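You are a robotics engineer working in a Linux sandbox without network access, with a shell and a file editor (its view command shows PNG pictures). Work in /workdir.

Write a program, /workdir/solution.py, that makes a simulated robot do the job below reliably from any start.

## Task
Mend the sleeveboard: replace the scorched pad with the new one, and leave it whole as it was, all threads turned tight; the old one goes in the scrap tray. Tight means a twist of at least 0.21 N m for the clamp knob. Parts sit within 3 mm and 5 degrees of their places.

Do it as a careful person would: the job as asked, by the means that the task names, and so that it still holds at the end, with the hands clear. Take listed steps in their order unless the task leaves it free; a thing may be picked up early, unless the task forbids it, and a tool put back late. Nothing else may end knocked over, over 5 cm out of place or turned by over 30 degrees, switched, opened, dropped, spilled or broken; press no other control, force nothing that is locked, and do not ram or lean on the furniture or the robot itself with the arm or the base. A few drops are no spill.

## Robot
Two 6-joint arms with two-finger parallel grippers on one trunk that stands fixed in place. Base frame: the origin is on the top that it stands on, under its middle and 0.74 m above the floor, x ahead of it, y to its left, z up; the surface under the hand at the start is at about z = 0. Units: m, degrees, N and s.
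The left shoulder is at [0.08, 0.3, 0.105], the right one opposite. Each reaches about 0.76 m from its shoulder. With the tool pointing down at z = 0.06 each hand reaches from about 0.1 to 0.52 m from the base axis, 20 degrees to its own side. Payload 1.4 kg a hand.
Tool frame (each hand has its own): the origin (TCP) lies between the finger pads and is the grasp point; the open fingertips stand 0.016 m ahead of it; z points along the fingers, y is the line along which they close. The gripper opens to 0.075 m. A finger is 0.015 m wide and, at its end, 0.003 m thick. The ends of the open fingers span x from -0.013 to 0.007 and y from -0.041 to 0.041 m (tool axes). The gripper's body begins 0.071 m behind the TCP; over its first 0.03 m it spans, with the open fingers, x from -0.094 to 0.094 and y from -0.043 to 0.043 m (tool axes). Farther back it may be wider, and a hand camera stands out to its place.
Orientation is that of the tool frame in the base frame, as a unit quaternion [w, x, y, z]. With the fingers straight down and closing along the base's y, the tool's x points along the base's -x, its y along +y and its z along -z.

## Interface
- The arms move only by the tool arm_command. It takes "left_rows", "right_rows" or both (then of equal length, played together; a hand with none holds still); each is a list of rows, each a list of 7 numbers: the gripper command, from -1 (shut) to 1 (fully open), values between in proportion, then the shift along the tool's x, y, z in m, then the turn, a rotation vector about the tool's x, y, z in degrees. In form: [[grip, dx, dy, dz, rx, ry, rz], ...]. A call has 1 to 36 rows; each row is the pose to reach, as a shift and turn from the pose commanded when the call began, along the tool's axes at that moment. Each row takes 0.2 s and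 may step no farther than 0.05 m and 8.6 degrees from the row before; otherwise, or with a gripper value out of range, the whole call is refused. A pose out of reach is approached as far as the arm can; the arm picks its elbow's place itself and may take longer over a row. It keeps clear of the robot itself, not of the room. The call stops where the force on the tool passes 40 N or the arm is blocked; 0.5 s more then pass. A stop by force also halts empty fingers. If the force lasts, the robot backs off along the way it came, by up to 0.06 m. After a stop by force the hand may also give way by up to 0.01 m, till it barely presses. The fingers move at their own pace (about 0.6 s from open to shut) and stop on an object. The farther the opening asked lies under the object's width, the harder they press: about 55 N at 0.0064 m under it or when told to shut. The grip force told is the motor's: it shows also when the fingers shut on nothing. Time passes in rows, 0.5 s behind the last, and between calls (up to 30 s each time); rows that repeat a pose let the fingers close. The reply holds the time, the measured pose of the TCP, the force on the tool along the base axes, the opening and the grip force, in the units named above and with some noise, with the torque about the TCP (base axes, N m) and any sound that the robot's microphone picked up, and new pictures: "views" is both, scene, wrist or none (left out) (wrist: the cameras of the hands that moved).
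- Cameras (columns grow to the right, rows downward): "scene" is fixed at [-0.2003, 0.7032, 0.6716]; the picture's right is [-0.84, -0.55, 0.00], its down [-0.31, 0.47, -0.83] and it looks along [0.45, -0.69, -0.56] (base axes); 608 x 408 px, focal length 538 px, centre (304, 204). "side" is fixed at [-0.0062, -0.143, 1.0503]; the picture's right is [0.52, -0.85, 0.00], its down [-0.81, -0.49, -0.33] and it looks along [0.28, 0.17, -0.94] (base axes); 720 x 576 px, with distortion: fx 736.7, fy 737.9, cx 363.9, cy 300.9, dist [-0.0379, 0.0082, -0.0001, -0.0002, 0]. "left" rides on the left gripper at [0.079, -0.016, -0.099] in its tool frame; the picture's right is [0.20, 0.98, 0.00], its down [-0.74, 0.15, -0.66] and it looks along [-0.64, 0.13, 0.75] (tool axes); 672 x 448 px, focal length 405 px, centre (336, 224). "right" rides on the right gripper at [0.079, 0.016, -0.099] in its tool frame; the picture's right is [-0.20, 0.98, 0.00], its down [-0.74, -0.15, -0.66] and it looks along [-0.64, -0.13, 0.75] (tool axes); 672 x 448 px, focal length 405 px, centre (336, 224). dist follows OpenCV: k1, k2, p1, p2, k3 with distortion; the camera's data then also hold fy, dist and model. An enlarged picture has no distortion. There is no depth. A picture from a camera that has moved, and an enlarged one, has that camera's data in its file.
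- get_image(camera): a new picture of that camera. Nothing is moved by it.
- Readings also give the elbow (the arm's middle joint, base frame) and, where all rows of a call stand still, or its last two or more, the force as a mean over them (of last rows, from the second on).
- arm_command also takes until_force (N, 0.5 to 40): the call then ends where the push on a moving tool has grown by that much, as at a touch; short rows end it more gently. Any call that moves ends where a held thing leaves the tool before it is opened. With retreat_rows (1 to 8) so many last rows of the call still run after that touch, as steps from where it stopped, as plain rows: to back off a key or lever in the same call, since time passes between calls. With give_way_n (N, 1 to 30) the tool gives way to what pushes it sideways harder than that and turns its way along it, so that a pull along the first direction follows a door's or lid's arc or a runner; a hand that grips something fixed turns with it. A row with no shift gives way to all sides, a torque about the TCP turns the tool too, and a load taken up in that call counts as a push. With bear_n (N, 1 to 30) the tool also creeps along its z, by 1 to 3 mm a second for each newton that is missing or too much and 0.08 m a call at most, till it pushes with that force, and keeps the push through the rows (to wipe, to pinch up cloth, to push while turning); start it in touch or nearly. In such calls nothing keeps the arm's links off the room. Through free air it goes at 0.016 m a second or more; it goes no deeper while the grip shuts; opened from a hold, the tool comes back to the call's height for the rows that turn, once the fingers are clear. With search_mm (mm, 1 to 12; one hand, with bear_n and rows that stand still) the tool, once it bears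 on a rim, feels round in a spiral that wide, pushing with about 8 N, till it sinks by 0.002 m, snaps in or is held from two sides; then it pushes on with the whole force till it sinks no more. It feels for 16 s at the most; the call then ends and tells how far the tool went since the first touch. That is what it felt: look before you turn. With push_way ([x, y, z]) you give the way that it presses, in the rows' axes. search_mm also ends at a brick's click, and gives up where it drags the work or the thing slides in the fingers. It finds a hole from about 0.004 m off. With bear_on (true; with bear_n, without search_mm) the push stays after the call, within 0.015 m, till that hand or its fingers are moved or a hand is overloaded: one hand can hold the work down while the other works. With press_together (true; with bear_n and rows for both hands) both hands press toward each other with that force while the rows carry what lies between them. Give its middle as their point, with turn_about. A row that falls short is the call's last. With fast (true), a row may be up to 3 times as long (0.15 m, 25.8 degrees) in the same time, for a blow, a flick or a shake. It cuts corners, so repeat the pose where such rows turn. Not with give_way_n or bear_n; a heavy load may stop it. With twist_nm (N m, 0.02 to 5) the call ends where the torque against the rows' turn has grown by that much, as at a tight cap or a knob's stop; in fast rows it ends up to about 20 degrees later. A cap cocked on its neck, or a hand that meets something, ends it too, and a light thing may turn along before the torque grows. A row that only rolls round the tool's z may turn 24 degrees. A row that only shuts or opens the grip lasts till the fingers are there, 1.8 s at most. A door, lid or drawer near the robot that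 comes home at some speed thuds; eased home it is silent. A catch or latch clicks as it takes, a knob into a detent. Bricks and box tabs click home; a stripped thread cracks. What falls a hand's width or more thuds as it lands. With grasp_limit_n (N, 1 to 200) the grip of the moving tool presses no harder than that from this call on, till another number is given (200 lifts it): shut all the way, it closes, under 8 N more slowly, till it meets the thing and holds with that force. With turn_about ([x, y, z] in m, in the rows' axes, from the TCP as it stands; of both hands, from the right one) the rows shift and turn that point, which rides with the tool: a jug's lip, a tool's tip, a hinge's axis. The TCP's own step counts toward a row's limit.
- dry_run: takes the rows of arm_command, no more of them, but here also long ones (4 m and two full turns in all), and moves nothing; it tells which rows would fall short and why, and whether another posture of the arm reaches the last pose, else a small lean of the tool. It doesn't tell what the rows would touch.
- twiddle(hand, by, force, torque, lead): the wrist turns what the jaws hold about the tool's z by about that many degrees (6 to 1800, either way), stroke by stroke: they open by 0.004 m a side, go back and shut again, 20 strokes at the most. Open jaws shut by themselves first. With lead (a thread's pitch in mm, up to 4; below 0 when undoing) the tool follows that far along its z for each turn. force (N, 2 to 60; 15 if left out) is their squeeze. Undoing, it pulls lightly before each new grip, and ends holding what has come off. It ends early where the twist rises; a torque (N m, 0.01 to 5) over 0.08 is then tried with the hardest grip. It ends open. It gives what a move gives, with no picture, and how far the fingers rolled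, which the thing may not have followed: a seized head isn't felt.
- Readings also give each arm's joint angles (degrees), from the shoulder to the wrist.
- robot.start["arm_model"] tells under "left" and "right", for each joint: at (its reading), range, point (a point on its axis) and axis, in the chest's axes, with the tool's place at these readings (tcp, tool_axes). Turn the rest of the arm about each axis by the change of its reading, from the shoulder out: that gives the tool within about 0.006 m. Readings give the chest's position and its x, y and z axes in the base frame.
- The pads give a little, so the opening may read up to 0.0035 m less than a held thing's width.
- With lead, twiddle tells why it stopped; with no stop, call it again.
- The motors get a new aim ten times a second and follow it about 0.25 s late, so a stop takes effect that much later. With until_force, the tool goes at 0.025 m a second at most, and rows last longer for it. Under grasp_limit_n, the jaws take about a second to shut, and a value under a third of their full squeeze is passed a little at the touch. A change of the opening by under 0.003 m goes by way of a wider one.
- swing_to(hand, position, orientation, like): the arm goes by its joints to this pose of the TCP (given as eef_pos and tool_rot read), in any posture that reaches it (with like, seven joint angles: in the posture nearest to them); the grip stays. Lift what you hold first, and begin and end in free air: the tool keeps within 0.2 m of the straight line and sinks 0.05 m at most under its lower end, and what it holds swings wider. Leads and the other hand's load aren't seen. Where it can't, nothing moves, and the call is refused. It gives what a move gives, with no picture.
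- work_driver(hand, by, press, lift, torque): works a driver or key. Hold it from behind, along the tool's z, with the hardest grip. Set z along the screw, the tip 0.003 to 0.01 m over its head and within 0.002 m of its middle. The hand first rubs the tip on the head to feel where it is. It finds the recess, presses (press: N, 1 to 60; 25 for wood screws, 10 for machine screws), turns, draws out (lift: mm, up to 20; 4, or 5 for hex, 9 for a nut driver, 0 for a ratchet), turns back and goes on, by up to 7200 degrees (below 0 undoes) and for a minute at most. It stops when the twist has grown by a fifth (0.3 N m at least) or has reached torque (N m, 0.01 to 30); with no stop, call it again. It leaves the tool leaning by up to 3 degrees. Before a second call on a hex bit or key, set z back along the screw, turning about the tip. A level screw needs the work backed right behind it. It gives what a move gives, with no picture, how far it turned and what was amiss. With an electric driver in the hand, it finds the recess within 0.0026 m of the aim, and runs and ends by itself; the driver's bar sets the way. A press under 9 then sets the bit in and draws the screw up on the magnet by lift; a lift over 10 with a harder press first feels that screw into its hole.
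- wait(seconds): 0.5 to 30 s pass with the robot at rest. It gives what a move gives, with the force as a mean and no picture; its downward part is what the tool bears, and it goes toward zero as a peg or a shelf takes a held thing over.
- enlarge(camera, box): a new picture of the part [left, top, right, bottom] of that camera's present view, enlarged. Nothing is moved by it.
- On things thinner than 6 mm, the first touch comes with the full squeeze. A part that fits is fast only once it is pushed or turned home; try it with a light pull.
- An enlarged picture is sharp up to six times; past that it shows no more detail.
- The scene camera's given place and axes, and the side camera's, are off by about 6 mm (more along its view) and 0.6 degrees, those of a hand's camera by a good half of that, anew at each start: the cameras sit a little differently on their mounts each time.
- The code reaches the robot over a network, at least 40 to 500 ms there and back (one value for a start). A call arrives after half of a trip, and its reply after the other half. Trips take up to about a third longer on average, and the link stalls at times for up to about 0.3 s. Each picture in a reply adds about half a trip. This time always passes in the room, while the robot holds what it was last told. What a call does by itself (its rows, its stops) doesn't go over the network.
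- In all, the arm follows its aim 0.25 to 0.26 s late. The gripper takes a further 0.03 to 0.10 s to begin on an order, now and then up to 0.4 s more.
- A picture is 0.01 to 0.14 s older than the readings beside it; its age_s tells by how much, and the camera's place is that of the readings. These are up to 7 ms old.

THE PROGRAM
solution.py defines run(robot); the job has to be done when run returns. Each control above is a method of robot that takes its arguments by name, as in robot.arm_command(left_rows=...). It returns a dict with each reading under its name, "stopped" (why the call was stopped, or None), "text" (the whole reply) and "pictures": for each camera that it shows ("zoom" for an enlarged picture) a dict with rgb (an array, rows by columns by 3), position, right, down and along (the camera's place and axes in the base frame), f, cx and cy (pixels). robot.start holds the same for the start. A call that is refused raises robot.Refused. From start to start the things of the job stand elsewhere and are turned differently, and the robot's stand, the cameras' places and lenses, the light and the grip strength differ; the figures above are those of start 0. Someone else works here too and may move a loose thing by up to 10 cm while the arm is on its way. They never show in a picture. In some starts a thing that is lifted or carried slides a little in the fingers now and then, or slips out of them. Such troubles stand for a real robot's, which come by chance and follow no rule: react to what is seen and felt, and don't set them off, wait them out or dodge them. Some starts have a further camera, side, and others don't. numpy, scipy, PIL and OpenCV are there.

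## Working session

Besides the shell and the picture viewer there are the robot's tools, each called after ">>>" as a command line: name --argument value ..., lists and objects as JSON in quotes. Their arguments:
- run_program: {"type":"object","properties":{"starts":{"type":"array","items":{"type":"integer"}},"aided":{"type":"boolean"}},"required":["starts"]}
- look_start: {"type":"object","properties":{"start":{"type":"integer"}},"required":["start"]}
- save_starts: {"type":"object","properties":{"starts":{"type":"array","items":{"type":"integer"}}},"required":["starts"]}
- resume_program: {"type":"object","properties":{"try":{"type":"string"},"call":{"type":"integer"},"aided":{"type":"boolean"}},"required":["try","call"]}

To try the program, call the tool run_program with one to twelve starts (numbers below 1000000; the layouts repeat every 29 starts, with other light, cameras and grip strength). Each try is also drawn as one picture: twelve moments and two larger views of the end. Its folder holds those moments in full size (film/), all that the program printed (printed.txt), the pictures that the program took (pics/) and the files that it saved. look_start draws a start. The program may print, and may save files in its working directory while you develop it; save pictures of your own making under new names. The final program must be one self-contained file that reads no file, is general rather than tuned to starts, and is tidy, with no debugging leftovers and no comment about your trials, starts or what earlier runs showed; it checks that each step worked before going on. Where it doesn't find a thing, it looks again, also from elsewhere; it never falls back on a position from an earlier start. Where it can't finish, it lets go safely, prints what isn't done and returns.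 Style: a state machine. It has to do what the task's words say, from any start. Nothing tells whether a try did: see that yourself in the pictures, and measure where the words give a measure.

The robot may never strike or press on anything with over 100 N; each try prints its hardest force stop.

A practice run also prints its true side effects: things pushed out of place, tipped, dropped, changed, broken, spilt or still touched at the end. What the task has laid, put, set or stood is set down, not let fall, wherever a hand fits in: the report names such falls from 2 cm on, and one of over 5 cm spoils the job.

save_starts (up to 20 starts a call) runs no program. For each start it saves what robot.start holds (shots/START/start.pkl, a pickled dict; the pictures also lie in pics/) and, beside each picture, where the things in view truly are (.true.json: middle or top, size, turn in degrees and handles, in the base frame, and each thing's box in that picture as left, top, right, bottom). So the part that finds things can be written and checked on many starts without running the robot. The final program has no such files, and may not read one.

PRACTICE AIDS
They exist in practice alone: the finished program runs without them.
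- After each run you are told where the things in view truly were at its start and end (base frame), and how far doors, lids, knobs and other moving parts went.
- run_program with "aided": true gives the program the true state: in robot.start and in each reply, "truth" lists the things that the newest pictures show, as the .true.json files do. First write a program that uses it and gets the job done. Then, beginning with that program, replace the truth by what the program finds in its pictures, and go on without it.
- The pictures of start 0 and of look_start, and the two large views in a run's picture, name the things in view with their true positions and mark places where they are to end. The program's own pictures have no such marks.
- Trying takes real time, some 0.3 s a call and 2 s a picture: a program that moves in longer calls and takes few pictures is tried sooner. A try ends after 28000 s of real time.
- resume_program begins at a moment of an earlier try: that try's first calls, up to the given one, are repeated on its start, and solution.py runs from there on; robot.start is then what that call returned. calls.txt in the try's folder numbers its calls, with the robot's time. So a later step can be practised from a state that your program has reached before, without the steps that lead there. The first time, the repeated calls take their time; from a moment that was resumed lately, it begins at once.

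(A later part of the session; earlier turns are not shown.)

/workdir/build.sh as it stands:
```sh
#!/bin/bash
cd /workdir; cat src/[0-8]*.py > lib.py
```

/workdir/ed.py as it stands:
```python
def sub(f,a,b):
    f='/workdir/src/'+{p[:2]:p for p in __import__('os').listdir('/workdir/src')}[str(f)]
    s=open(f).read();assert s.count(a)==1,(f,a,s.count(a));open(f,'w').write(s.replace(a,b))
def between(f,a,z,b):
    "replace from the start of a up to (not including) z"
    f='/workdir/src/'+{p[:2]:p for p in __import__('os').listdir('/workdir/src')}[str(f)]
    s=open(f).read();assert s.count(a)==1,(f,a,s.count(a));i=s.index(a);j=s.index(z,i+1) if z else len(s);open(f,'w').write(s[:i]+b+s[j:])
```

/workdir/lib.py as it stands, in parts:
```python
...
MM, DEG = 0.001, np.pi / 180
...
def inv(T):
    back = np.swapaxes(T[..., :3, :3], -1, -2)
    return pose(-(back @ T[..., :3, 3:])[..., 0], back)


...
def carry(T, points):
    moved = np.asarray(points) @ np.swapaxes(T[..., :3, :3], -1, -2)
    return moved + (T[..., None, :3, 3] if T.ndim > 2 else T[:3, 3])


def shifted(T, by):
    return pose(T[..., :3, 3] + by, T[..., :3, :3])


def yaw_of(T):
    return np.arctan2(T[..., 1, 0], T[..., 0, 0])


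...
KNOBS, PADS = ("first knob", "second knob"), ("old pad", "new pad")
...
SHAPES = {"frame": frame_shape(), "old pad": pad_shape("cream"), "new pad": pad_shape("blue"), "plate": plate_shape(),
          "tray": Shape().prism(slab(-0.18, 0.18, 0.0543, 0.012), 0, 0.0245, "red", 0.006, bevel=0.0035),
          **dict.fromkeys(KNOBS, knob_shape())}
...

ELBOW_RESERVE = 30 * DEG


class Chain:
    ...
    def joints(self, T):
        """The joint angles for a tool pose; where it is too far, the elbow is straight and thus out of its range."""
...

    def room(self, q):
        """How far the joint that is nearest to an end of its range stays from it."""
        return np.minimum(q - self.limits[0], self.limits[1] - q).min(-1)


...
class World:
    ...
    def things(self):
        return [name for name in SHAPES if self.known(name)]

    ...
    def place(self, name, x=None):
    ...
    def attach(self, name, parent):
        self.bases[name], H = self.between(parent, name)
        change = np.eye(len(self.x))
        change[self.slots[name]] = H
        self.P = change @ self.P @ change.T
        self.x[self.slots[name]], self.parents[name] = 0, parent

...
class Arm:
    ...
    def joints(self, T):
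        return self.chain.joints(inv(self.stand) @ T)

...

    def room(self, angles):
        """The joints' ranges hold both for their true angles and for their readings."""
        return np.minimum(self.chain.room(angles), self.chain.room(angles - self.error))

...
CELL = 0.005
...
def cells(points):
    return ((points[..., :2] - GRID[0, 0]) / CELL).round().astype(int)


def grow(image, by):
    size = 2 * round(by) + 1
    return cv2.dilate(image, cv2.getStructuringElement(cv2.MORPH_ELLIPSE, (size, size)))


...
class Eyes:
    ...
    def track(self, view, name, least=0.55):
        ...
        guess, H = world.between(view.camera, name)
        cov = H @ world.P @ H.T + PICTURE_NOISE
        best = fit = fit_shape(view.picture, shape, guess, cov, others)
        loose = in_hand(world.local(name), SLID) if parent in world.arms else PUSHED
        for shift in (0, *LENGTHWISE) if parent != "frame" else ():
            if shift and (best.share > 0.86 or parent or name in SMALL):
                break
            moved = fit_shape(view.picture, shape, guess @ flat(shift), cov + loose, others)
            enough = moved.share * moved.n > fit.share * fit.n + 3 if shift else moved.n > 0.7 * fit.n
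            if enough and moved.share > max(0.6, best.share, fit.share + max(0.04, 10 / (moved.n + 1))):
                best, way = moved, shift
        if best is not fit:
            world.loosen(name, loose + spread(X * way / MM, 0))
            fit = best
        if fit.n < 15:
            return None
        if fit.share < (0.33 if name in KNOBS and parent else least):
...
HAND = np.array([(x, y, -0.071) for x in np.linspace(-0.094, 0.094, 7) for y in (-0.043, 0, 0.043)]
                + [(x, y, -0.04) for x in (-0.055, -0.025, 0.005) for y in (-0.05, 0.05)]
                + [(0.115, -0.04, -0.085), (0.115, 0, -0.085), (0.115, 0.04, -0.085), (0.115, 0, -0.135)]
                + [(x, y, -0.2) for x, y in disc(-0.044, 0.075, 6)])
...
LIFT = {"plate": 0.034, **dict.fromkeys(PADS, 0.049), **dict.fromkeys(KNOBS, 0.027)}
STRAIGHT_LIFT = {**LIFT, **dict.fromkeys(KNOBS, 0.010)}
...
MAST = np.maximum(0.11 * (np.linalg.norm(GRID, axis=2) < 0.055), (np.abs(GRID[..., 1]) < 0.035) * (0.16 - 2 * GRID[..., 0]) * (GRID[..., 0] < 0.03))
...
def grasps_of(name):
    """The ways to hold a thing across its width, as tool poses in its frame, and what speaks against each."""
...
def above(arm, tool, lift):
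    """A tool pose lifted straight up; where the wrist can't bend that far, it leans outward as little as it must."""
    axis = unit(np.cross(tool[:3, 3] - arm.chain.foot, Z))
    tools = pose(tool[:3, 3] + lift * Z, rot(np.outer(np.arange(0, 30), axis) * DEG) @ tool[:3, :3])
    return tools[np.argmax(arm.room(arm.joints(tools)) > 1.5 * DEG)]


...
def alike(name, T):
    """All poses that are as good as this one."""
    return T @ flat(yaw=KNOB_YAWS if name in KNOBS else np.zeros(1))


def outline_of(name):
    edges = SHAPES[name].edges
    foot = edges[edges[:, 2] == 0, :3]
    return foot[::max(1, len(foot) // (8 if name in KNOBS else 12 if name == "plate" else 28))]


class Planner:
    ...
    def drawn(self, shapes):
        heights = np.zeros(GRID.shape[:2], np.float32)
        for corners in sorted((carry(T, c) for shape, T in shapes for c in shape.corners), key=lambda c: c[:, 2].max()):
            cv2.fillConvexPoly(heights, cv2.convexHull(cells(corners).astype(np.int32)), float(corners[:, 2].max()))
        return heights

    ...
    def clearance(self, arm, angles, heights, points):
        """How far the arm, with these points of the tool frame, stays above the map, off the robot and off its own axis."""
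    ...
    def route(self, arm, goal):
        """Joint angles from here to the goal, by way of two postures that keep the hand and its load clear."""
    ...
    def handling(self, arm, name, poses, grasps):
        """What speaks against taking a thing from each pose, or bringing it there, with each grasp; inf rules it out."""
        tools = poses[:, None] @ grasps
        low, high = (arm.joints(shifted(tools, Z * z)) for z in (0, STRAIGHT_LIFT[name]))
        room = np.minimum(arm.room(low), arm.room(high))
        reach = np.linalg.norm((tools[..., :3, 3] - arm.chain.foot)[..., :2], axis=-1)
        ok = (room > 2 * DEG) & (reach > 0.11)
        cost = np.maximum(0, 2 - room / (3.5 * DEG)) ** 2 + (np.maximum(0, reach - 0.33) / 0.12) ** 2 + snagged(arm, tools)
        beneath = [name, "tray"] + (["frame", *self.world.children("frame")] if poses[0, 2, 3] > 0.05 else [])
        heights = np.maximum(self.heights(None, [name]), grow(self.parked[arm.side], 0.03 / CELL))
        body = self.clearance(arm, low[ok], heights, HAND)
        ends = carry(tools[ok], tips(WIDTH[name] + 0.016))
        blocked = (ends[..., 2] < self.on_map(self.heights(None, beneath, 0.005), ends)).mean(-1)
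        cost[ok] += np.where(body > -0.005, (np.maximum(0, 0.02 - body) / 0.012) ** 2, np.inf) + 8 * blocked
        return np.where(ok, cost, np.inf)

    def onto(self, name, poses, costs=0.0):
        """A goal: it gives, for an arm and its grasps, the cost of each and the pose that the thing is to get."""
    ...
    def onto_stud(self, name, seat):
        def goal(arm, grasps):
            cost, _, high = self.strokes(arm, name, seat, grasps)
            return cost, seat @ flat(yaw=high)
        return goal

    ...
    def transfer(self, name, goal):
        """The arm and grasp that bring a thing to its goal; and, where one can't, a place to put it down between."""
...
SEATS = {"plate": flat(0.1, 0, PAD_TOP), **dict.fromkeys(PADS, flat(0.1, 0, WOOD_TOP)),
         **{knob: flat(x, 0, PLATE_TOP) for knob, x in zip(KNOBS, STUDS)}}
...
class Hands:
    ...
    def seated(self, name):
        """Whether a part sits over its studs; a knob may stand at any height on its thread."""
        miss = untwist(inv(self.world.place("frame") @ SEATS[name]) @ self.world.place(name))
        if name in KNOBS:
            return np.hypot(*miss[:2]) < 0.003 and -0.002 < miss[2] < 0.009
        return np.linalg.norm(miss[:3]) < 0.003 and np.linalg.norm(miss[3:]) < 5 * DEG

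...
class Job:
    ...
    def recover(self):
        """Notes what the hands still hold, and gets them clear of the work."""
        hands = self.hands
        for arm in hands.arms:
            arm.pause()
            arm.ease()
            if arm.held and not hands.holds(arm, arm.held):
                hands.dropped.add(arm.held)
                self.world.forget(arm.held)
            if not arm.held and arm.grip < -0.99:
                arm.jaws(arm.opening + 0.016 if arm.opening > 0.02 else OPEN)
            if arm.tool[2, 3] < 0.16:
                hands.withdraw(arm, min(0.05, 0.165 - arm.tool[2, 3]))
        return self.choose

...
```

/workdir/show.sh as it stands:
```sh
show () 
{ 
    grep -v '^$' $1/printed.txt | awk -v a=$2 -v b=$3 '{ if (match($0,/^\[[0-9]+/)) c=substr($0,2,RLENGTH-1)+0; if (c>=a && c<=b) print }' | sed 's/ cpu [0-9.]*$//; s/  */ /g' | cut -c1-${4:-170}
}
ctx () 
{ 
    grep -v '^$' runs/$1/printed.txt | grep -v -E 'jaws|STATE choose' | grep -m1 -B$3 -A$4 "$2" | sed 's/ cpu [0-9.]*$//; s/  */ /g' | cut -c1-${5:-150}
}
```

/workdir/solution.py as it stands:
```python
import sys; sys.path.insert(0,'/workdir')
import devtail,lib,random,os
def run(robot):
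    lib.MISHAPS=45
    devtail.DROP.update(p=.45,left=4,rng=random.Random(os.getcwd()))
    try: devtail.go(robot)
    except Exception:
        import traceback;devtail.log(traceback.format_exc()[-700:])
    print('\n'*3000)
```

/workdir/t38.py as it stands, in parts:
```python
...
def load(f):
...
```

```bash
cd /workdir; cat t38.py | head -40; for s in 212 214 215 218 219 220 223; do echo == $s; grep -n -m1 -B6 "no hand can" runs/027_start$s/printed.txt | cut -c1-150; done
```

```text
import sys,pickle,glob,os,re
import devtail,lib
from lib import *
np.set_printoptions(precision=2,suppress=True,linewidth=200)
def load(f):
    J,state=pickle.load(open(f,'rb'))
    for a in J.hands.arms:
        if not hasattr(a,'snags'): a.snags=[];a.chain.limits[0,2]+=ELBOW_RESERVE
    E=J.hands.eyes
    if not hasattr(E,'at_first'):
        import json,copy
        J.hands.dropped=set();E.at_first={};d=os.path.dirname(os.path.dirname(f));J0=pickle.load(open(d+'/st/0.pkl','rb'))[0]
        for cam in E.fixed:
            p=d+'/pics/000_'+cam;c=json.load(open(p+'.json'));c['rgb']=cv2.imread(p+'.png')[:,:,::-1];v=View(J0.world,cam,c);E.at_first[v.camera]=v.colour*v.uncovered()[...,None]
    return J,state
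if __name__=='__main__':
  for d in sys.argv[1:]:
    for c in re.findall(r'\[(\d+) \d+s\] STATE fit_part \[.new pad',open(d+'/printed.txt').read())[:1]:
        J,state=load(f'{d}/st/{c}.pkl');W,P=J.world,J.plan;name='new pad'
        if any(a.held for a in J.hands.arms): continue
        goal=P.onto(name,(W.place('frame')@SEATS[name])[None]);grasps,against=grasps_of(name)
        print(d,c,'take',[ (P.handling(a,name,W.place(name)[None],grasps)+against).min().round(1) for a in J.hands.arms],end=' ')
        try:
            a,G,sp=P.transfer(name,goal);print('elbow %.0f'%(a.joints(W.place(name)@G)[2]/DEG))
        except Trouble as e: print(e)
== 212
351-[484 1202s]   lower left left 6.4 side [ 0.5 -0.4] F [ 0.9 -4.   6.5] cpu 0.0
352-[486 1204s]   jaws left 72.8 cpu 0.0
353-[490 1209s]   track left new pad True 0.99/93 moved 1.8mm 0.3deg err -4.1 9.2 -0.6 yaw -0.0 tilt 0.1/0 0.2s
354-[490 1209s]   track left frame True 0.80/58 0.79/58 0.79/58 moved 1.5mm 0.3deg err -3.3 8.8 -0.5 yaw -0.3 tilt 0.1/0 2.8s
355-[490 1209s] STATE choose wall 2148
356-[490 1209s] STATE fit_part ['plate'] wall 2148
357:Trouble: no hand can bring the plate to its place.
== 214
443-[731 1466s]   find plate True err -8.1 2.4 -0.0 yaw 0.6 tilt 0.0/0 cpu 3.2
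444-[732 1474s]   travel left to [195. 133.  97.] off 1.7 cpu 0.2
445-[734 1475s]   track left plate True 0.92/162 0.92/162 moved 1.7mm 0.3deg err -8.0 2.3 -0.1 yaw 0.5 tilt 0.0/0 0.3s
446-[734 1475s]   note_support plate None cpu 0.0
447-[734 1475s] STATE choose wall 2219
448-[734 1475s] STATE fit_part ['plate'] wall 2219
449:Trouble: no hand can bring the plate to its place.
== 215
403-[575 1413s]   lower left left 8.7 side [-0.2  0.6] F [ 1.1 -3.   6.4] cpu 0.0
404-[577 1415s]   jaws left 72.2 cpu 0.0
405-[580 1418s]   track left new pad True 1.00/92 moved 1.7mm 0.4deg err -0.2 11.6 -0.5 yaw 0.6 tilt 0.2/0 0.1s
406-[580 1418s]   track left frame True 0.85/57 0.85/57 0.85/57 moved 0.5mm 0.2deg err -0.2 11.9 -0.4 yaw 0.8 tilt 0.1/0 1.7s
407-[580 1418s] STATE choose wall 2546
408-[580 1418s] STATE fit_part ['plate'] wall 2546
409:Trouble: no hand can bring the plate to its place.
== 218
398-[615 1295s]   lower right left 5.7 side [-0.3 -0.4] F [1.9 4.6 4.7] cpu 0.0
399-[617 1297s]   jaws right 60.5 cpu 0.0
400-[622 1303s]   track right frame True 0.88/321 0.89/319 moved 0.6mm 0.1deg err -15.2 5.5 -0.3 yaw 0.4 tilt 0.0/0 1.4s
401-[622 1303s]   track right plate True 0.86/105 moved 1.1mm 0.3deg err -15.1 5.4 -0.3 yaw 0.7 tilt 0.1/0 0.1s
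402-[622 1303s] STATE choose wall 1801
403-[622 1303s] STATE fit_knob ['first knob'] wall 1801
404:Trouble: no hand can bring the first knob to its place.
== 219
341-[420 1112s]   find old pad True err 10.3 -81.8 -8.4 yaw -6.1 tilt 0.0/13 cpu 11.5
342-[421 1126s]   travel right to [ 245. -180.  140.] off 1.5 cpu 0.0
343-[423 1127s]   track right old pad True 0.39/121 0.41/122 0.74/84 moved 84.6mm 6.4deg err -6.0 1.3 -8.3 yaw 0.2 tilt 0.0/13 2.2s
344-[423 1127s]   note_support old pad None cpu 0.0
345-[423 1127s] STATE choose wall 2417
346-[423 1127s] STATE scrap_part ['old pad'] wall 2417
347:Trouble: no hand can bring the old pad to its place.
== 220
314-[385 1044s]   find old pad True err -9.0 11.6 -0.2 yaw 0.8 tilt 3.6/175 cpu 11.7
315-[386 1060s]   travel right to [ 192. -193.  106.] off 2.7 cpu 0.2
316-[388 1061s]   track right old pad True 0.97/271 0.97/271 moved 1.2mm 0.2deg err -8.8 11.6 -0.2 yaw 0.7 tilt 3.6/175 0.5s
317-[388 1061s]   note_support old pad None cpu 0.0
318-[388 1061s] STATE choose wall 1913
319-[388 1061s] STATE scrap_part ['old pad'] wall 1913
320:Trouble: no hand can bring the old pad to its place.
== 223
390-[488 1397s]   find old pad True err -12.1 -5.7 -2.1 yaw 0.2 tilt 12.3/46 cpu 10.0
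391-[489 1410s]   travel right to [327. -39. 101.] off 2.8 cpu 0.0
392-[491 1411s]   track right old pad True 0.73/234 0.70/237 0.70/214 moved 2.0mm 1.0deg err -11.3 -5.9 -1.2 yaw 0.0 tilt 13.3/46 2.9s
393-[491 1411s]   note_support old pad None cpu 0.0
394-[491 1411s] STATE choose wall 2569
395-[491 1411s] STATE scrap_part ['old pad'] wall 2569
396:Trouble: no hand can bring the old pad to its place.
```

```bash
cd /workdir; cat > t46.py <<'E'
from t38 import *
import t38
CASES=[(212,490,'plate'),(214,734,'plate'),(215,580,'plate'),(218,622,'first knob'),(219,423,'old pad'),(220,388,'old pad'),(223,491,'old pad')]
ims=[]
for s,c,name in CASES:
    J,state=load(f'runs/027_start{s}/st/{c}.pkl');W,P=J.world,J.plan
    T=W.place(name);grasps,against=grasps_of(name)
    rel=inv(W.place('frame'))@T
    print(s,name,'at',T[:3,3]*1e3,'yaw %.0f'%(yaw_of(T)/DEG),'in frame',rel[:3,3]*1e3,'yaw %.0f'%(yaw_of(rel)/DEG))
    for arm in J.hands.arms:
        tools=alike(name,T)[:,None]@grasps
        low,high=(arm.joints(shifted(tools,Z*z)) for z in(0,STRAIGHT_LIFT[name]))
        room=np.minimum(arm.room(low),arm.room(high));ok=room>2*DEG
        heights=np.maximum(P.heights(None,[name]),grow(P.parked[arm.side],.03/CELL))
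        body=P.clearance(arm,low[ok],heights,HAND);b0=P.clearance(arm,low[ok],heights*0-1,HAND);b1=P.clearance(arm,low[ok],P.drawn([(SHAPES[n],W.place(n)) for n in W.things() if n!=name]),HAND)
        print('  ',arm.side,'ok',ok.sum(),'of',ok.size,'best room %.1f'%(room.max()/DEG),*(['body %.0f robot-only %.0f exact %.0f'%(body.max()*1e3,b0.max()*1e3,b1.max()*1e3)] if ok.any() else []))
    h=P.heights(None,[name],0);im=np.dstack([np.clip(h/.14,0,1)]*3)*255
    for p in cells(carry(T,outline_of(name))): im[p[1],p[0]]=(0,0,255)
    ims.append(cv2.resize(np.ascontiguousarray(im.transpose(1,0,2)[::-1,::-1][40:160,90:250]).astype(np.uint8),None,fx=2.5,fy=2.5,interpolation=0))
ims.append(ims[0]*0)
cv2.imwrite('view/a.jpg',np.vstack([np.hstack(ims[:4]),np.hstack(ims[4:])]))
E
OMP_NUM_THREADS=1 python t46.py
```

```text
212 plate at [105.88  -5.62  -2.56] yaw -98 in frame [  39.84 -165.59   -1.72] yaw -2
   left ok 10 of 26 best room 47.8 body -54 robot-only 11 exact 11
   right ok 12 of 26 best room 45.6 body -52 robot-only 12 exact 12
214 plate at [145.97  91.3   -0.09] yaw -177 in frame [ -56.24 -121.09   -0.76] yaw -78
   left ok 25 of 26 best room 32.8 body -12 robot-only 70 exact 18
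   right ok 24 of 26 best room 26.7 body -12 robot-only 70 exact 18
215 plate at [175.89   0.86   3.81] yaw -121 in frame [-13.66 -63.57   4.21] yaw -1
   left ok 16 of 26 best room 49.0 body -27 robot-only 54 exact -27
   right ok 10 of 26 best room 48.1 body -28 robot-only 46 exact -21
218 first knob at [150.19  37.87   0.33] yaw 1 in frame [105.1  -90.07   0.72] yaw 81
   left ok 282 of 432 best room 47.6 body -23 robot-only 67 exact 46
   right ok 280 of 432 best room 52.5 body -23 robot-only 67 exact 49
219 old pad at [ 271.   -148.15    0.68] yaw -82 in frame [87.13 65.88  0.87] yaw 4
   left ok 39 of 208 best room 43.4 body -26 robot-only 142 exact -26
   right ok 156 of 208 best room 39.2 body -26 robot-only 134 exact -26
220 old pad at [ 210.04 -141.18   15.97] yaw -108 in frame [87.39 54.17 15.97] yaw 2
   left ok 50 of 208 best room 36.5 body -15 robot-only 143 exact -15
   right ok 98 of 208 best room 44.9 body -18 robot-only 103 exact -14
223 old pad at [258.87 -46.09  16.93] yaw -108 in frame [94.52 45.23 18.08] yaw 1
   left ok 70 of 208 best room 15.1 body -27 robot-only 171 exact -20
   right ok 57 of 208 best room 37.7 body -28 robot-only 164 exact -26
```

View /workdir/view/a.jpg

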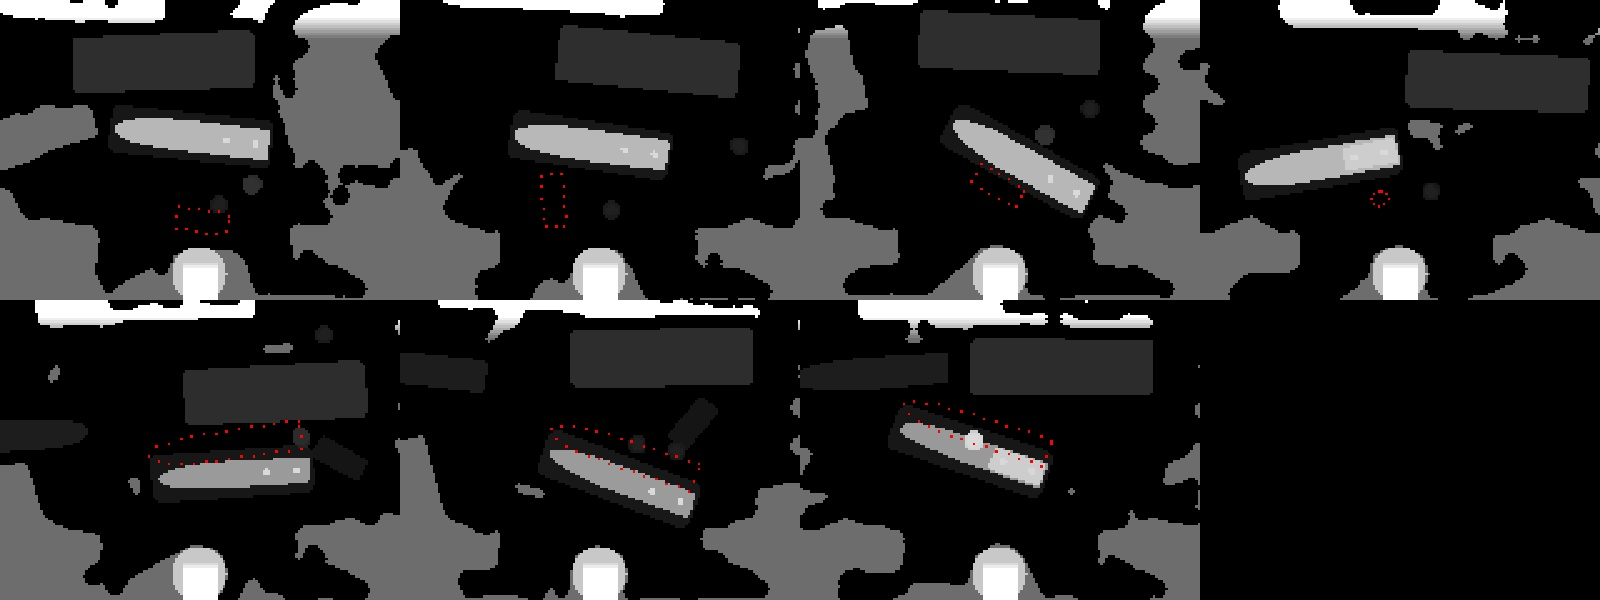

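```bash
cd /workdir; ls runs | cut -c1-3 | sort | uniq -c | tail -14 | tr '\n' ' '; echo; for d in runs/01[68]_* runs/02[2346]_*; do n=$(grep -c -E "Trouble:.*(left the fingers|left the tool)" $d/printed.txt); [ $n -gt 0 ] && { echo "$d $n"; grep -E -A12 "Trouble:.*(left the fingers|left the tool)" $d/printed.txt | grep -E "Trouble|STATE search|find" | cut -c1-140 | head -6; }; done; echo; cat runs/02[2346]_*/printed.txt | grep Trouble | sed 's/left\|right/X/g' | sort | uniq -c | sort -rn | head -30
```

```text
      3 015       4 016       2 017      12 018       1 019       1 020       1 021      12 022      12 023       4 024       1 025      12 026      12 027       4 x13 
runs/016_start13 1
Trouble: the second knob does not turn: stopped in row 9 (right hand): the held thing left the tool; the commanded pose is now the measured 
runs/018_start102 2
Trouble: the second knob does not turn: stopped in row 14 (right hand): the held thing left the tool; the commanded pose is now the measured
Trouble: the second knob does not turn: stopped in row 14 (right hand): the held thing left the tool; the commanded pose is now the measured
Trouble: the right hand does not get to its place.
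runs/018_start88 5
Trouble: the right hand could not be lifted: stopped in row 9 (right hand): the held thing left the tool; the commanded pose is now the meas
[276 609s] STATE search ['plate'] wall 1170
[278 609s]   find plate True err -8.1 1.1 -0.3 yaw -0.3 tilt 0.2/0 cpu 4.5
[283 617s]   find plate True err -9.1 1.9 -0.9 yaw -0.8 tilt 0.1/0 cpu 6.8
Trouble: the left hand could not be lifted: stopped in row 14 (left hand): the held thing left the tool; the commanded pose is now the measu
[467 914s] STATE search ['new pad'] wall 1452
runs/018_start94 16
Trouble: the second knob does not turn: stopped in row 10 (right hand): the held thing left the tool; the commanded pose is now the measured
Trouble: the second knob does not turn: stopped in row 13 (right hand): the held thing left the tool; the commanded pose is now the measured
Trouble: the second knob does not turn: stopped in row 13 (right hand): the held thing left the tool; the commanded pose is now the measured
Trouble: the second knob does not turn: stopped in row 10 (right hand): the held thing left the tool; the commanded pose is now the measured
Trouble: the second knob does not turn: stopped in row 10 (right hand): the held thing left the tool; the commanded pose is now the measured
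Trouble: the second knob does not turn: stopped in row 10 (right hand): the held thing left the tool; the commanded pose is now the measured
runs/018_start98 1
Trouble: the left hand could not be lifted: stopped in row 14 (left hand): the held thing left the tool; the commanded pose is now the measu
[641 1109s] STATE search ['new pad'] wall 1546
[643 1109s]   find new pad True err -16.5 15.3 0.4 yaw 0.8 tilt 0.1/0 cpu 3.1
Trouble: the left hand does not get to its place.
[651 1125s] STATE search ['new pad'] wall 1568
runs/026_start102 1
Trouble: the right hand stopped in row 16 (right hand): the held thing left the tool; the commanded pose is now the measured one.
[322 784s] STATE search ['plate'] wall 1211
[324 784s]   find plate True err 139.0 65.1 91.8 yaw -88.9 tilt 0.0/10 cpu 5.8
runs/026_start207 1
Trouble: the left hand could not be lifted: stopped in row 10 (left hand): the held thing left the tool; the commanded pose is now the measu
[401 885s] STATE search ['new pad'] wall 1301
[403 885s]   find new pad True err -19.2 6.5 -0.1 yaw 1.0 tilt 0.0/0 cpu 2.7
[408 893s]   find new pad True err -19.4 7.1 0.1 yaw 1.1 tilt 0.1/0 cpu 4.0

     47 Trouble: the X hand does not get to its place.
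     33 Trouble: the fingers meet something beside the new pad.
     14 Trouble: the first knob is nowhere to be seen.
      9 Trouble: the first knob is not seen where it was.
      5 Trouble: the plate is nowhere to be seen.
      5 Trouble: the X hand could not be lifted: stopped in row 4 (X hand): the arm was blocked (hand on something outside); the commanded pose is now the measured one.
      4 Trouble: the X hand could not be lifted: stopped in row 3 (X hand): the arm was blocked (hand on something outside); the commanded pose is now the measured one.
      3 Trouble: the second knob does not lie X in the fingers.
      3 Trouble: the plate is not seen where it was.
      3 Trouble: the new pad is not seen where it was.
      3 Trouble: the X hand could not be lifted: stopped in row 6 (X hand): the arm was blocked (hand on something outside); the commanded pose is now the measured one.
      2 Trouble: the X arm's joints do not go that far.
      2 Trouble: the X arm was stopped: stopped in row 4 (X hand): the arm was blocked (hand on something outside); the commanded pose is now the measured one.
      2 Trouble: the X arm was stopped: stopped in row 3 (X hand): the force on the tool passed its limit at 40 N (the readings are from after the stop); the commanded pose is now the measured one.
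      1 Trouble: the plate is not in its place.
      1 Trouble: the new pad does not go over the studs.
      1 Trouble: the frame is not seen where it was.
      1 Trouble: the X hand stopped in row 16 (X hand): the held thing X the tool; the commanded pose is now the measured one.
      1 Trouble: the X hand could not be lifted: stopped in row 7 (X hand): the arm was blocked (hand on something outside); the commanded pose is now the measured one.
      1 Trouble: the X hand could not be lifted: stopped in row 2 (X hand): the arm was blocked (hand on something outside); the commanded pose is now the measured one.
      1 Trouble: the X hand could not be lifted: stopped in row 10 (X hand): the held thing X the tool; the commanded pose is now the measured one.
      1 Trouble: the X hand could not be lifted: stopped in row 1 (X hand): the arm was blocked (hand on something outside); the commanded pose is now the measured one.
      1 Trouble: the X arm was stopped: stopped in row 7 (X hand): the arm was blocked (hand on something outside); the commanded pose is now the measured one.
      1 Trouble: the X arm was stopped: stopped in row 4 (X hand): the force on the tool passed its limit at 40 N (the readings are from after the stop); the commanded pose is now the measured one.
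      1 Trouble: the X arm was stopped: stopped in row 3 (X hand): the arm was blocked (hand on something outside); the commanded pose is now the measured one.
```

```bash
cd /workdir; cat > t47.py <<'E'
from t38 import *
for s,c,name in [(212,490,'plate'),(214,734,'plate'),(218,622,'first knob')]:
    J,state=load(f'runs/027_start{s}/st/{c}.pkl');W,P=J.world,J.plan
    T=W.place(name);grasps,against=grasps_of(name)
    for arm in J.hands.arms:
        tools=alike(name,T)[:,None]@grasps
        low,high=(arm.joints(shifted(tools,Z*z)) for z in(0,STRAIGHT_LIFT[name]))
        ok=np.minimum(arm.room(low),arm.room(high))>2*DEG
        things=P.drawn([(SHAPES[n],W.place(n)) for n in W.things() if n!=name]).astype(np.float32)
        maps={'things10':grow(things,2),'things5':grow(things,1),'mast':grow(MAST.astype(np.float32),2),'parked':grow(P.parked[arm.side],6),'all10':P.heights(None,[name]),'all5':P.heights(None,[name],.005),'all0':P.heights(None,[name],0)}
        print(s,arm.side,{k:int(P.clearance(arm,low[ok],h,HAND).max()*1e3) for k,h in maps.items()})
E
OMP_NUM_THREADS=1 python t47.py
```

```text
212 left {'things10': 10, 'things5': 10, 'mast': -54, 'parked': 10, 'all10': -54, 'all5': -45, 'all0': 10}
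212 right {'things10': 11, 'things5': 11, 'mast': -52, 'parked': 11, 'all10': -52, 'all5': 11, 'all0': 11}
214 left {'things10': 10, 'things5': 14, 'mast': 55, 'parked': 55, 'all10': -12, 'all5': 1, 'all0': 18}
214 right {'things10': 10, 'things5': 14, 'mast': 55, 'parked': 55, 'all10': -12, 'all5': 1, 'all0': 18}
218 left {'things10': -12, 'things5': 46, 'mast': 57, 'parked': 57, 'all10': -22, 'all5': 46, 'all0': 46}
218 right {'things10': -12, 'things5': 46, 'mast': 57, 'parked': 57, 'all10': -22, 'all5': 46, 'all0': 49}
```

View /workdir/start0/pics/000_scene.png

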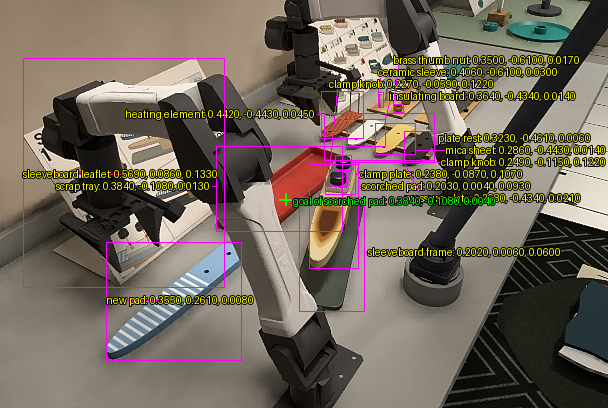

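```bash
cd /workdir; . ./show.sh; grep -E "DROPPED|Trouble" runs/027_start221/printed.txt | cut -c1-150 | head -12; ctx 027_start221 "second knob is not seen" 14 16 170; ls runs/027_start221/dbg | head -40 | tr '\n' ' '
```

```text
[331 919s] DROPPED plate from [199. -29. 239.] -> [([225.0, -30.0, 6.0], 0)]
Trouble: the left hand stopped: the held thing left the tool.
[520 1256s] DROPPED plate from [301. 112.  88.] -> [([261.0, 128.0, 6.0], 180)]
Trouble: the left hand stopped: the held thing left the tool.
[656 1519s] DROPPED first knob from [ 288. -135.  136.] -> [([286.0, -131.0, 19.0], 88), ([271.0, 17.0, 9.0], 0)]
Trouble: the right hand stopped: the held thing left the tool.
Trouble: the second knob is not seen where it was.
Trouble: the second knob is nowhere to be seen.
Trouble: the second knob is nowhere to be seen.
Trouble: the second knob is nowhere to be seen.
Trouble: the second knob is nowhere to be seen.
Trouble: the second knob is nowhere to be seen.
[712 1640s] track right first knob True 0.77/34 0.78/34 moved 0.2mm 0.6deg err -9.5 -0.4 -0.9 yaw 0.0 tilt 0.5/1 0.1s
[714 1642s] track right frame True 0.84/305 0.84/305 0.84/305 moved 1.5mm 0.2deg err -8.7 -0.2 0.9 yaw -0.2 tilt 0.1/0 6.5s
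[714 1642s] doubt_between right frame 0.4
[723 1662s] lower right left 1.4 side [ 0.1 -0.9] F [0.7 1.3 5.4]
[725 1672s] swing True yaw 410 (410..650) rise 5.57 off [-2.3 1. 1.7] F [1.5 1.2 0.9] T [ 0.16 -0.16 0.04]
[727 1675s] comes_off False F [2.3 2.1 2.2]
[732 1680s] track right frame True 0.80/245 0.80/245 0.80/245 moved 1.2mm 0.2deg err -8.6 -0.2 0.9 yaw -0.2 tilt 0.1/0 4.5s
[732 1680s] track right first knob True 0.88/57 moved 0.5mm 0.1deg err -8.4 -0.0 0.3 yaw 0.0 tilt 0.1/0 0.1s
[732 1680s] measure rise 5.37 true [0.019, 0.128]
[732 1680s] STATE fit_knob ['second knob'] wall 2473
[732 1680s] transfer second knob right x -2 lean 0 
[735 1694s] travel right to [232. 10. 45.] off 0.8
[737 1695s] track right frame True 0.77/60 0.79/45 0.89/36 moved 3.7mm 0.4deg err -8.2 -0.3 1.0 yaw -0.2 tilt 0.1/0 1.4s
[737 1695s] track right second knob False 0.00/56 0.02/48 moved 0.0mm 0.0deg err -54.6 142.7 -11.0 yaw 0.0 tilt 0.0/88 0.1s
Trouble: the second knob is not seen where it was.
[737 1695s] STATE recover wall 2481
[742 1705s] STATE search ['second knob'] wall 2485
[744 1705s] find second knob False 
[745 1710s] travel right to [135. -93. 187.] off 0.5
[749 1712s] find second knob False 
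[751 1719s] travel right to [ 240. -426. 187.] off 1.7
[752 1723s] travel left to [135. 93. 187.] off 7.5
[756 1725s] find second knob False 
[757 1729s] travel left to [267. 225. 187.] off 5.5
[761 1731s] find second knob False 
[762 1738s] travel left to [240. 426. 187.] off 1.4
[763 1744s] travel right to [ 267. -225. 187.] off 2.1
[767 1746s] find second knob False 
[768 1753s] travel right to [ 240. -426. 187.] off 1.2
[769 1756s] travel left to [240. 174. 187.] off 3.0
[773 1759s] find second knob False 
0061_scene_tray.jpg 0528_scene_plate.jpg 0533_left_plate.jpg 0533_scene_plate.jpg 0536_left_plate.jpg 0541_left_plate.jpg 0541_scene_plate.jpg 0690_right_frame.jpg 0737_right_secondknob.jpg map_end.png 
```

```bash
cd /workdir; cp -r src src_bak_ctx7; cat > e9.py <<'E'
from ed import *
sub(30,'''    def room(self, q):
        """How far the joint that is nearest to an end of its range stays from it."""
        return np.minimum(q - self.limits[0], self.limits[1] - q).min(-1)''',
'''    def room(self, q):
        """How far each joint stays from the ends of its range."""
        return np.minimum(q - self.limits[0], self.limits[1] - q)''')
sub(50,'''    def room(self, angles):
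        """The joints' ranges hold both for their true angles and for their readings."""
        return np.minimum(self.chain.room(angles), self.chain.room(angles - self.error))''',
'''    def room(self, angles, joints=slice(None)):
        """The least room of these joints. Their ranges hold both for their true angles and for their readings."""
        return np.minimum(self.chain.room(angles), self.chain.room(angles - self.error))[..., joints].min(-1)''')
sub(30,'''ELBOW_RESERVE = 30 * DEG
''','''ELBOW_RESERVE = 30 * DEG
LEVEL_JOINTS = slice(1, 4)
''')
sub(70,'arm.room(arm.joints(tools)) > 1.5 * DEG','arm.room(arm.joints(tools), LEVEL_JOINTS) > 1.5 * DEG')
sub(60,'''enough = moved.share * moved.n > fit.share * fit.n + 3 if shift else moved.n > 0.7 * fit.n''',
'''enough = moved.share * moved.n > max(70, fit.share * fit.n + 3) if shift else moved.n > 0.7 * fit.n''')
sub(70,'''        heights = np.maximum(self.heights(None, [name]), grow(self.parked[arm.side], 0.03 / CELL))
        body = self.clearance(arm, low[ok], heights, HAND)
''','''        parked = grow(self.parked[arm.side], 0.03 / CELL)
        narrow, wide = (self.clearance(arm, low[ok], np.maximum(self.heights(None, [name], margin), parked), HAND) for margin in (0.005, 0.01))
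''')
sub(70,'''np.where(body > -0.005, (np.maximum(0, 0.02 - body) / 0.012) ** 2, np.inf)''','''np.where(narrow > -0.005, (np.clip(0.02 - wide, 0, 0.04) / 0.012) ** 2, np.inf)''')
sub(88,'''            if not arm.held and arm.grip < -0.99:
''','''            elif arm.held in KNOBS and hands.seated(arm.held):
                self.world.attach(arm.held, "frame")
            if not arm.held and arm.grip < -0.99:
''')
sub(88,'''"""Notes what the hands still hold, and gets them clear of the work."""''','''"""Notes what the hands still hold, and gets them clear of the work. A knob that is on its stud is left there."""''')
E
python e9.py; ./build.sh; grep -n "chain.room\|\.room(" lib.py | cut -c1-140; cat > t48.py <<'E'
from t38 import *
for s,c,name in [(212,490,'plate'),(214,734,'plate'),(218,622,'first knob'),(215,580,'plate')]:
    J,state=load(f'runs/027_start{s}/st/{c}.pkl');W,P=J.world,J.plan
    seat=W.place('frame')@SEATS[name]
    goal=P.onto_stud(name,seat) if name in KNOBS else P.onto(name,seat[None])
    try:
        a,G,sp=P.transfer(name,goal);print(s,a.side,'lean %.0f'%(np.arccos(-G[2,2])/DEG),sp is not None, len(P.route(a,a.joints(above(a,W.place(name)@G,LIFT[name])))))
    except Trouble as e: print(s,e)
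E
OMP_NUM_THREADS=1 python t48.py
```

```text
683:        return np.minimum(self.chain.room(angles), self.chain.room(angles - self.error))[..., joints].min(-1)
760:        if self.room(self.joints(T)) < -0.5 * DEG and within < 0.004:
1146:    return tools[np.argmax(arm.room(arm.joints(tools), LEVEL_JOINTS) > 1.5 * DEG)]
1247:        return angles[arm.room(angles) > 4 * DEG]
1273:                vias = vias[arm.room(vias).min(1) > min(3 * DEG, arm.room(best).min()) - 1e-9]
1294:        keep &= (arm.room(angles) > 3 * DEG) & (self.clearance(arm, angles, self.heights(arm), self.carried(arm)) > 0.012)
1318:        room = np.minimum(arm.room(low), arm.room(high))
[0 0s]   transfer plate right x -2 lean 16 RELAY cpu 1.1
212 right lean 16 True 35
[0 0s]   transfer plate left x 1 lean 8 RELAY cpu 1.0
214 left lean 8 True 9
[0 0s]   transfer first knob left x -0 lean 4  cpu 0.1
218 left lean 4 False 27
215 no hand can bring the plate to its place
```

```bash
cd /workdir; cp sol_dev.py solution.py; cat solution.py
```

```text
import sys; sys.path.insert(0,'/workdir')
import devtail
def run(robot):
    try: devtail.go(robot)
    except Exception:
        import traceback;devtail.log(traceback.format_exc()[-700:])
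    print('\n'*3000)
```

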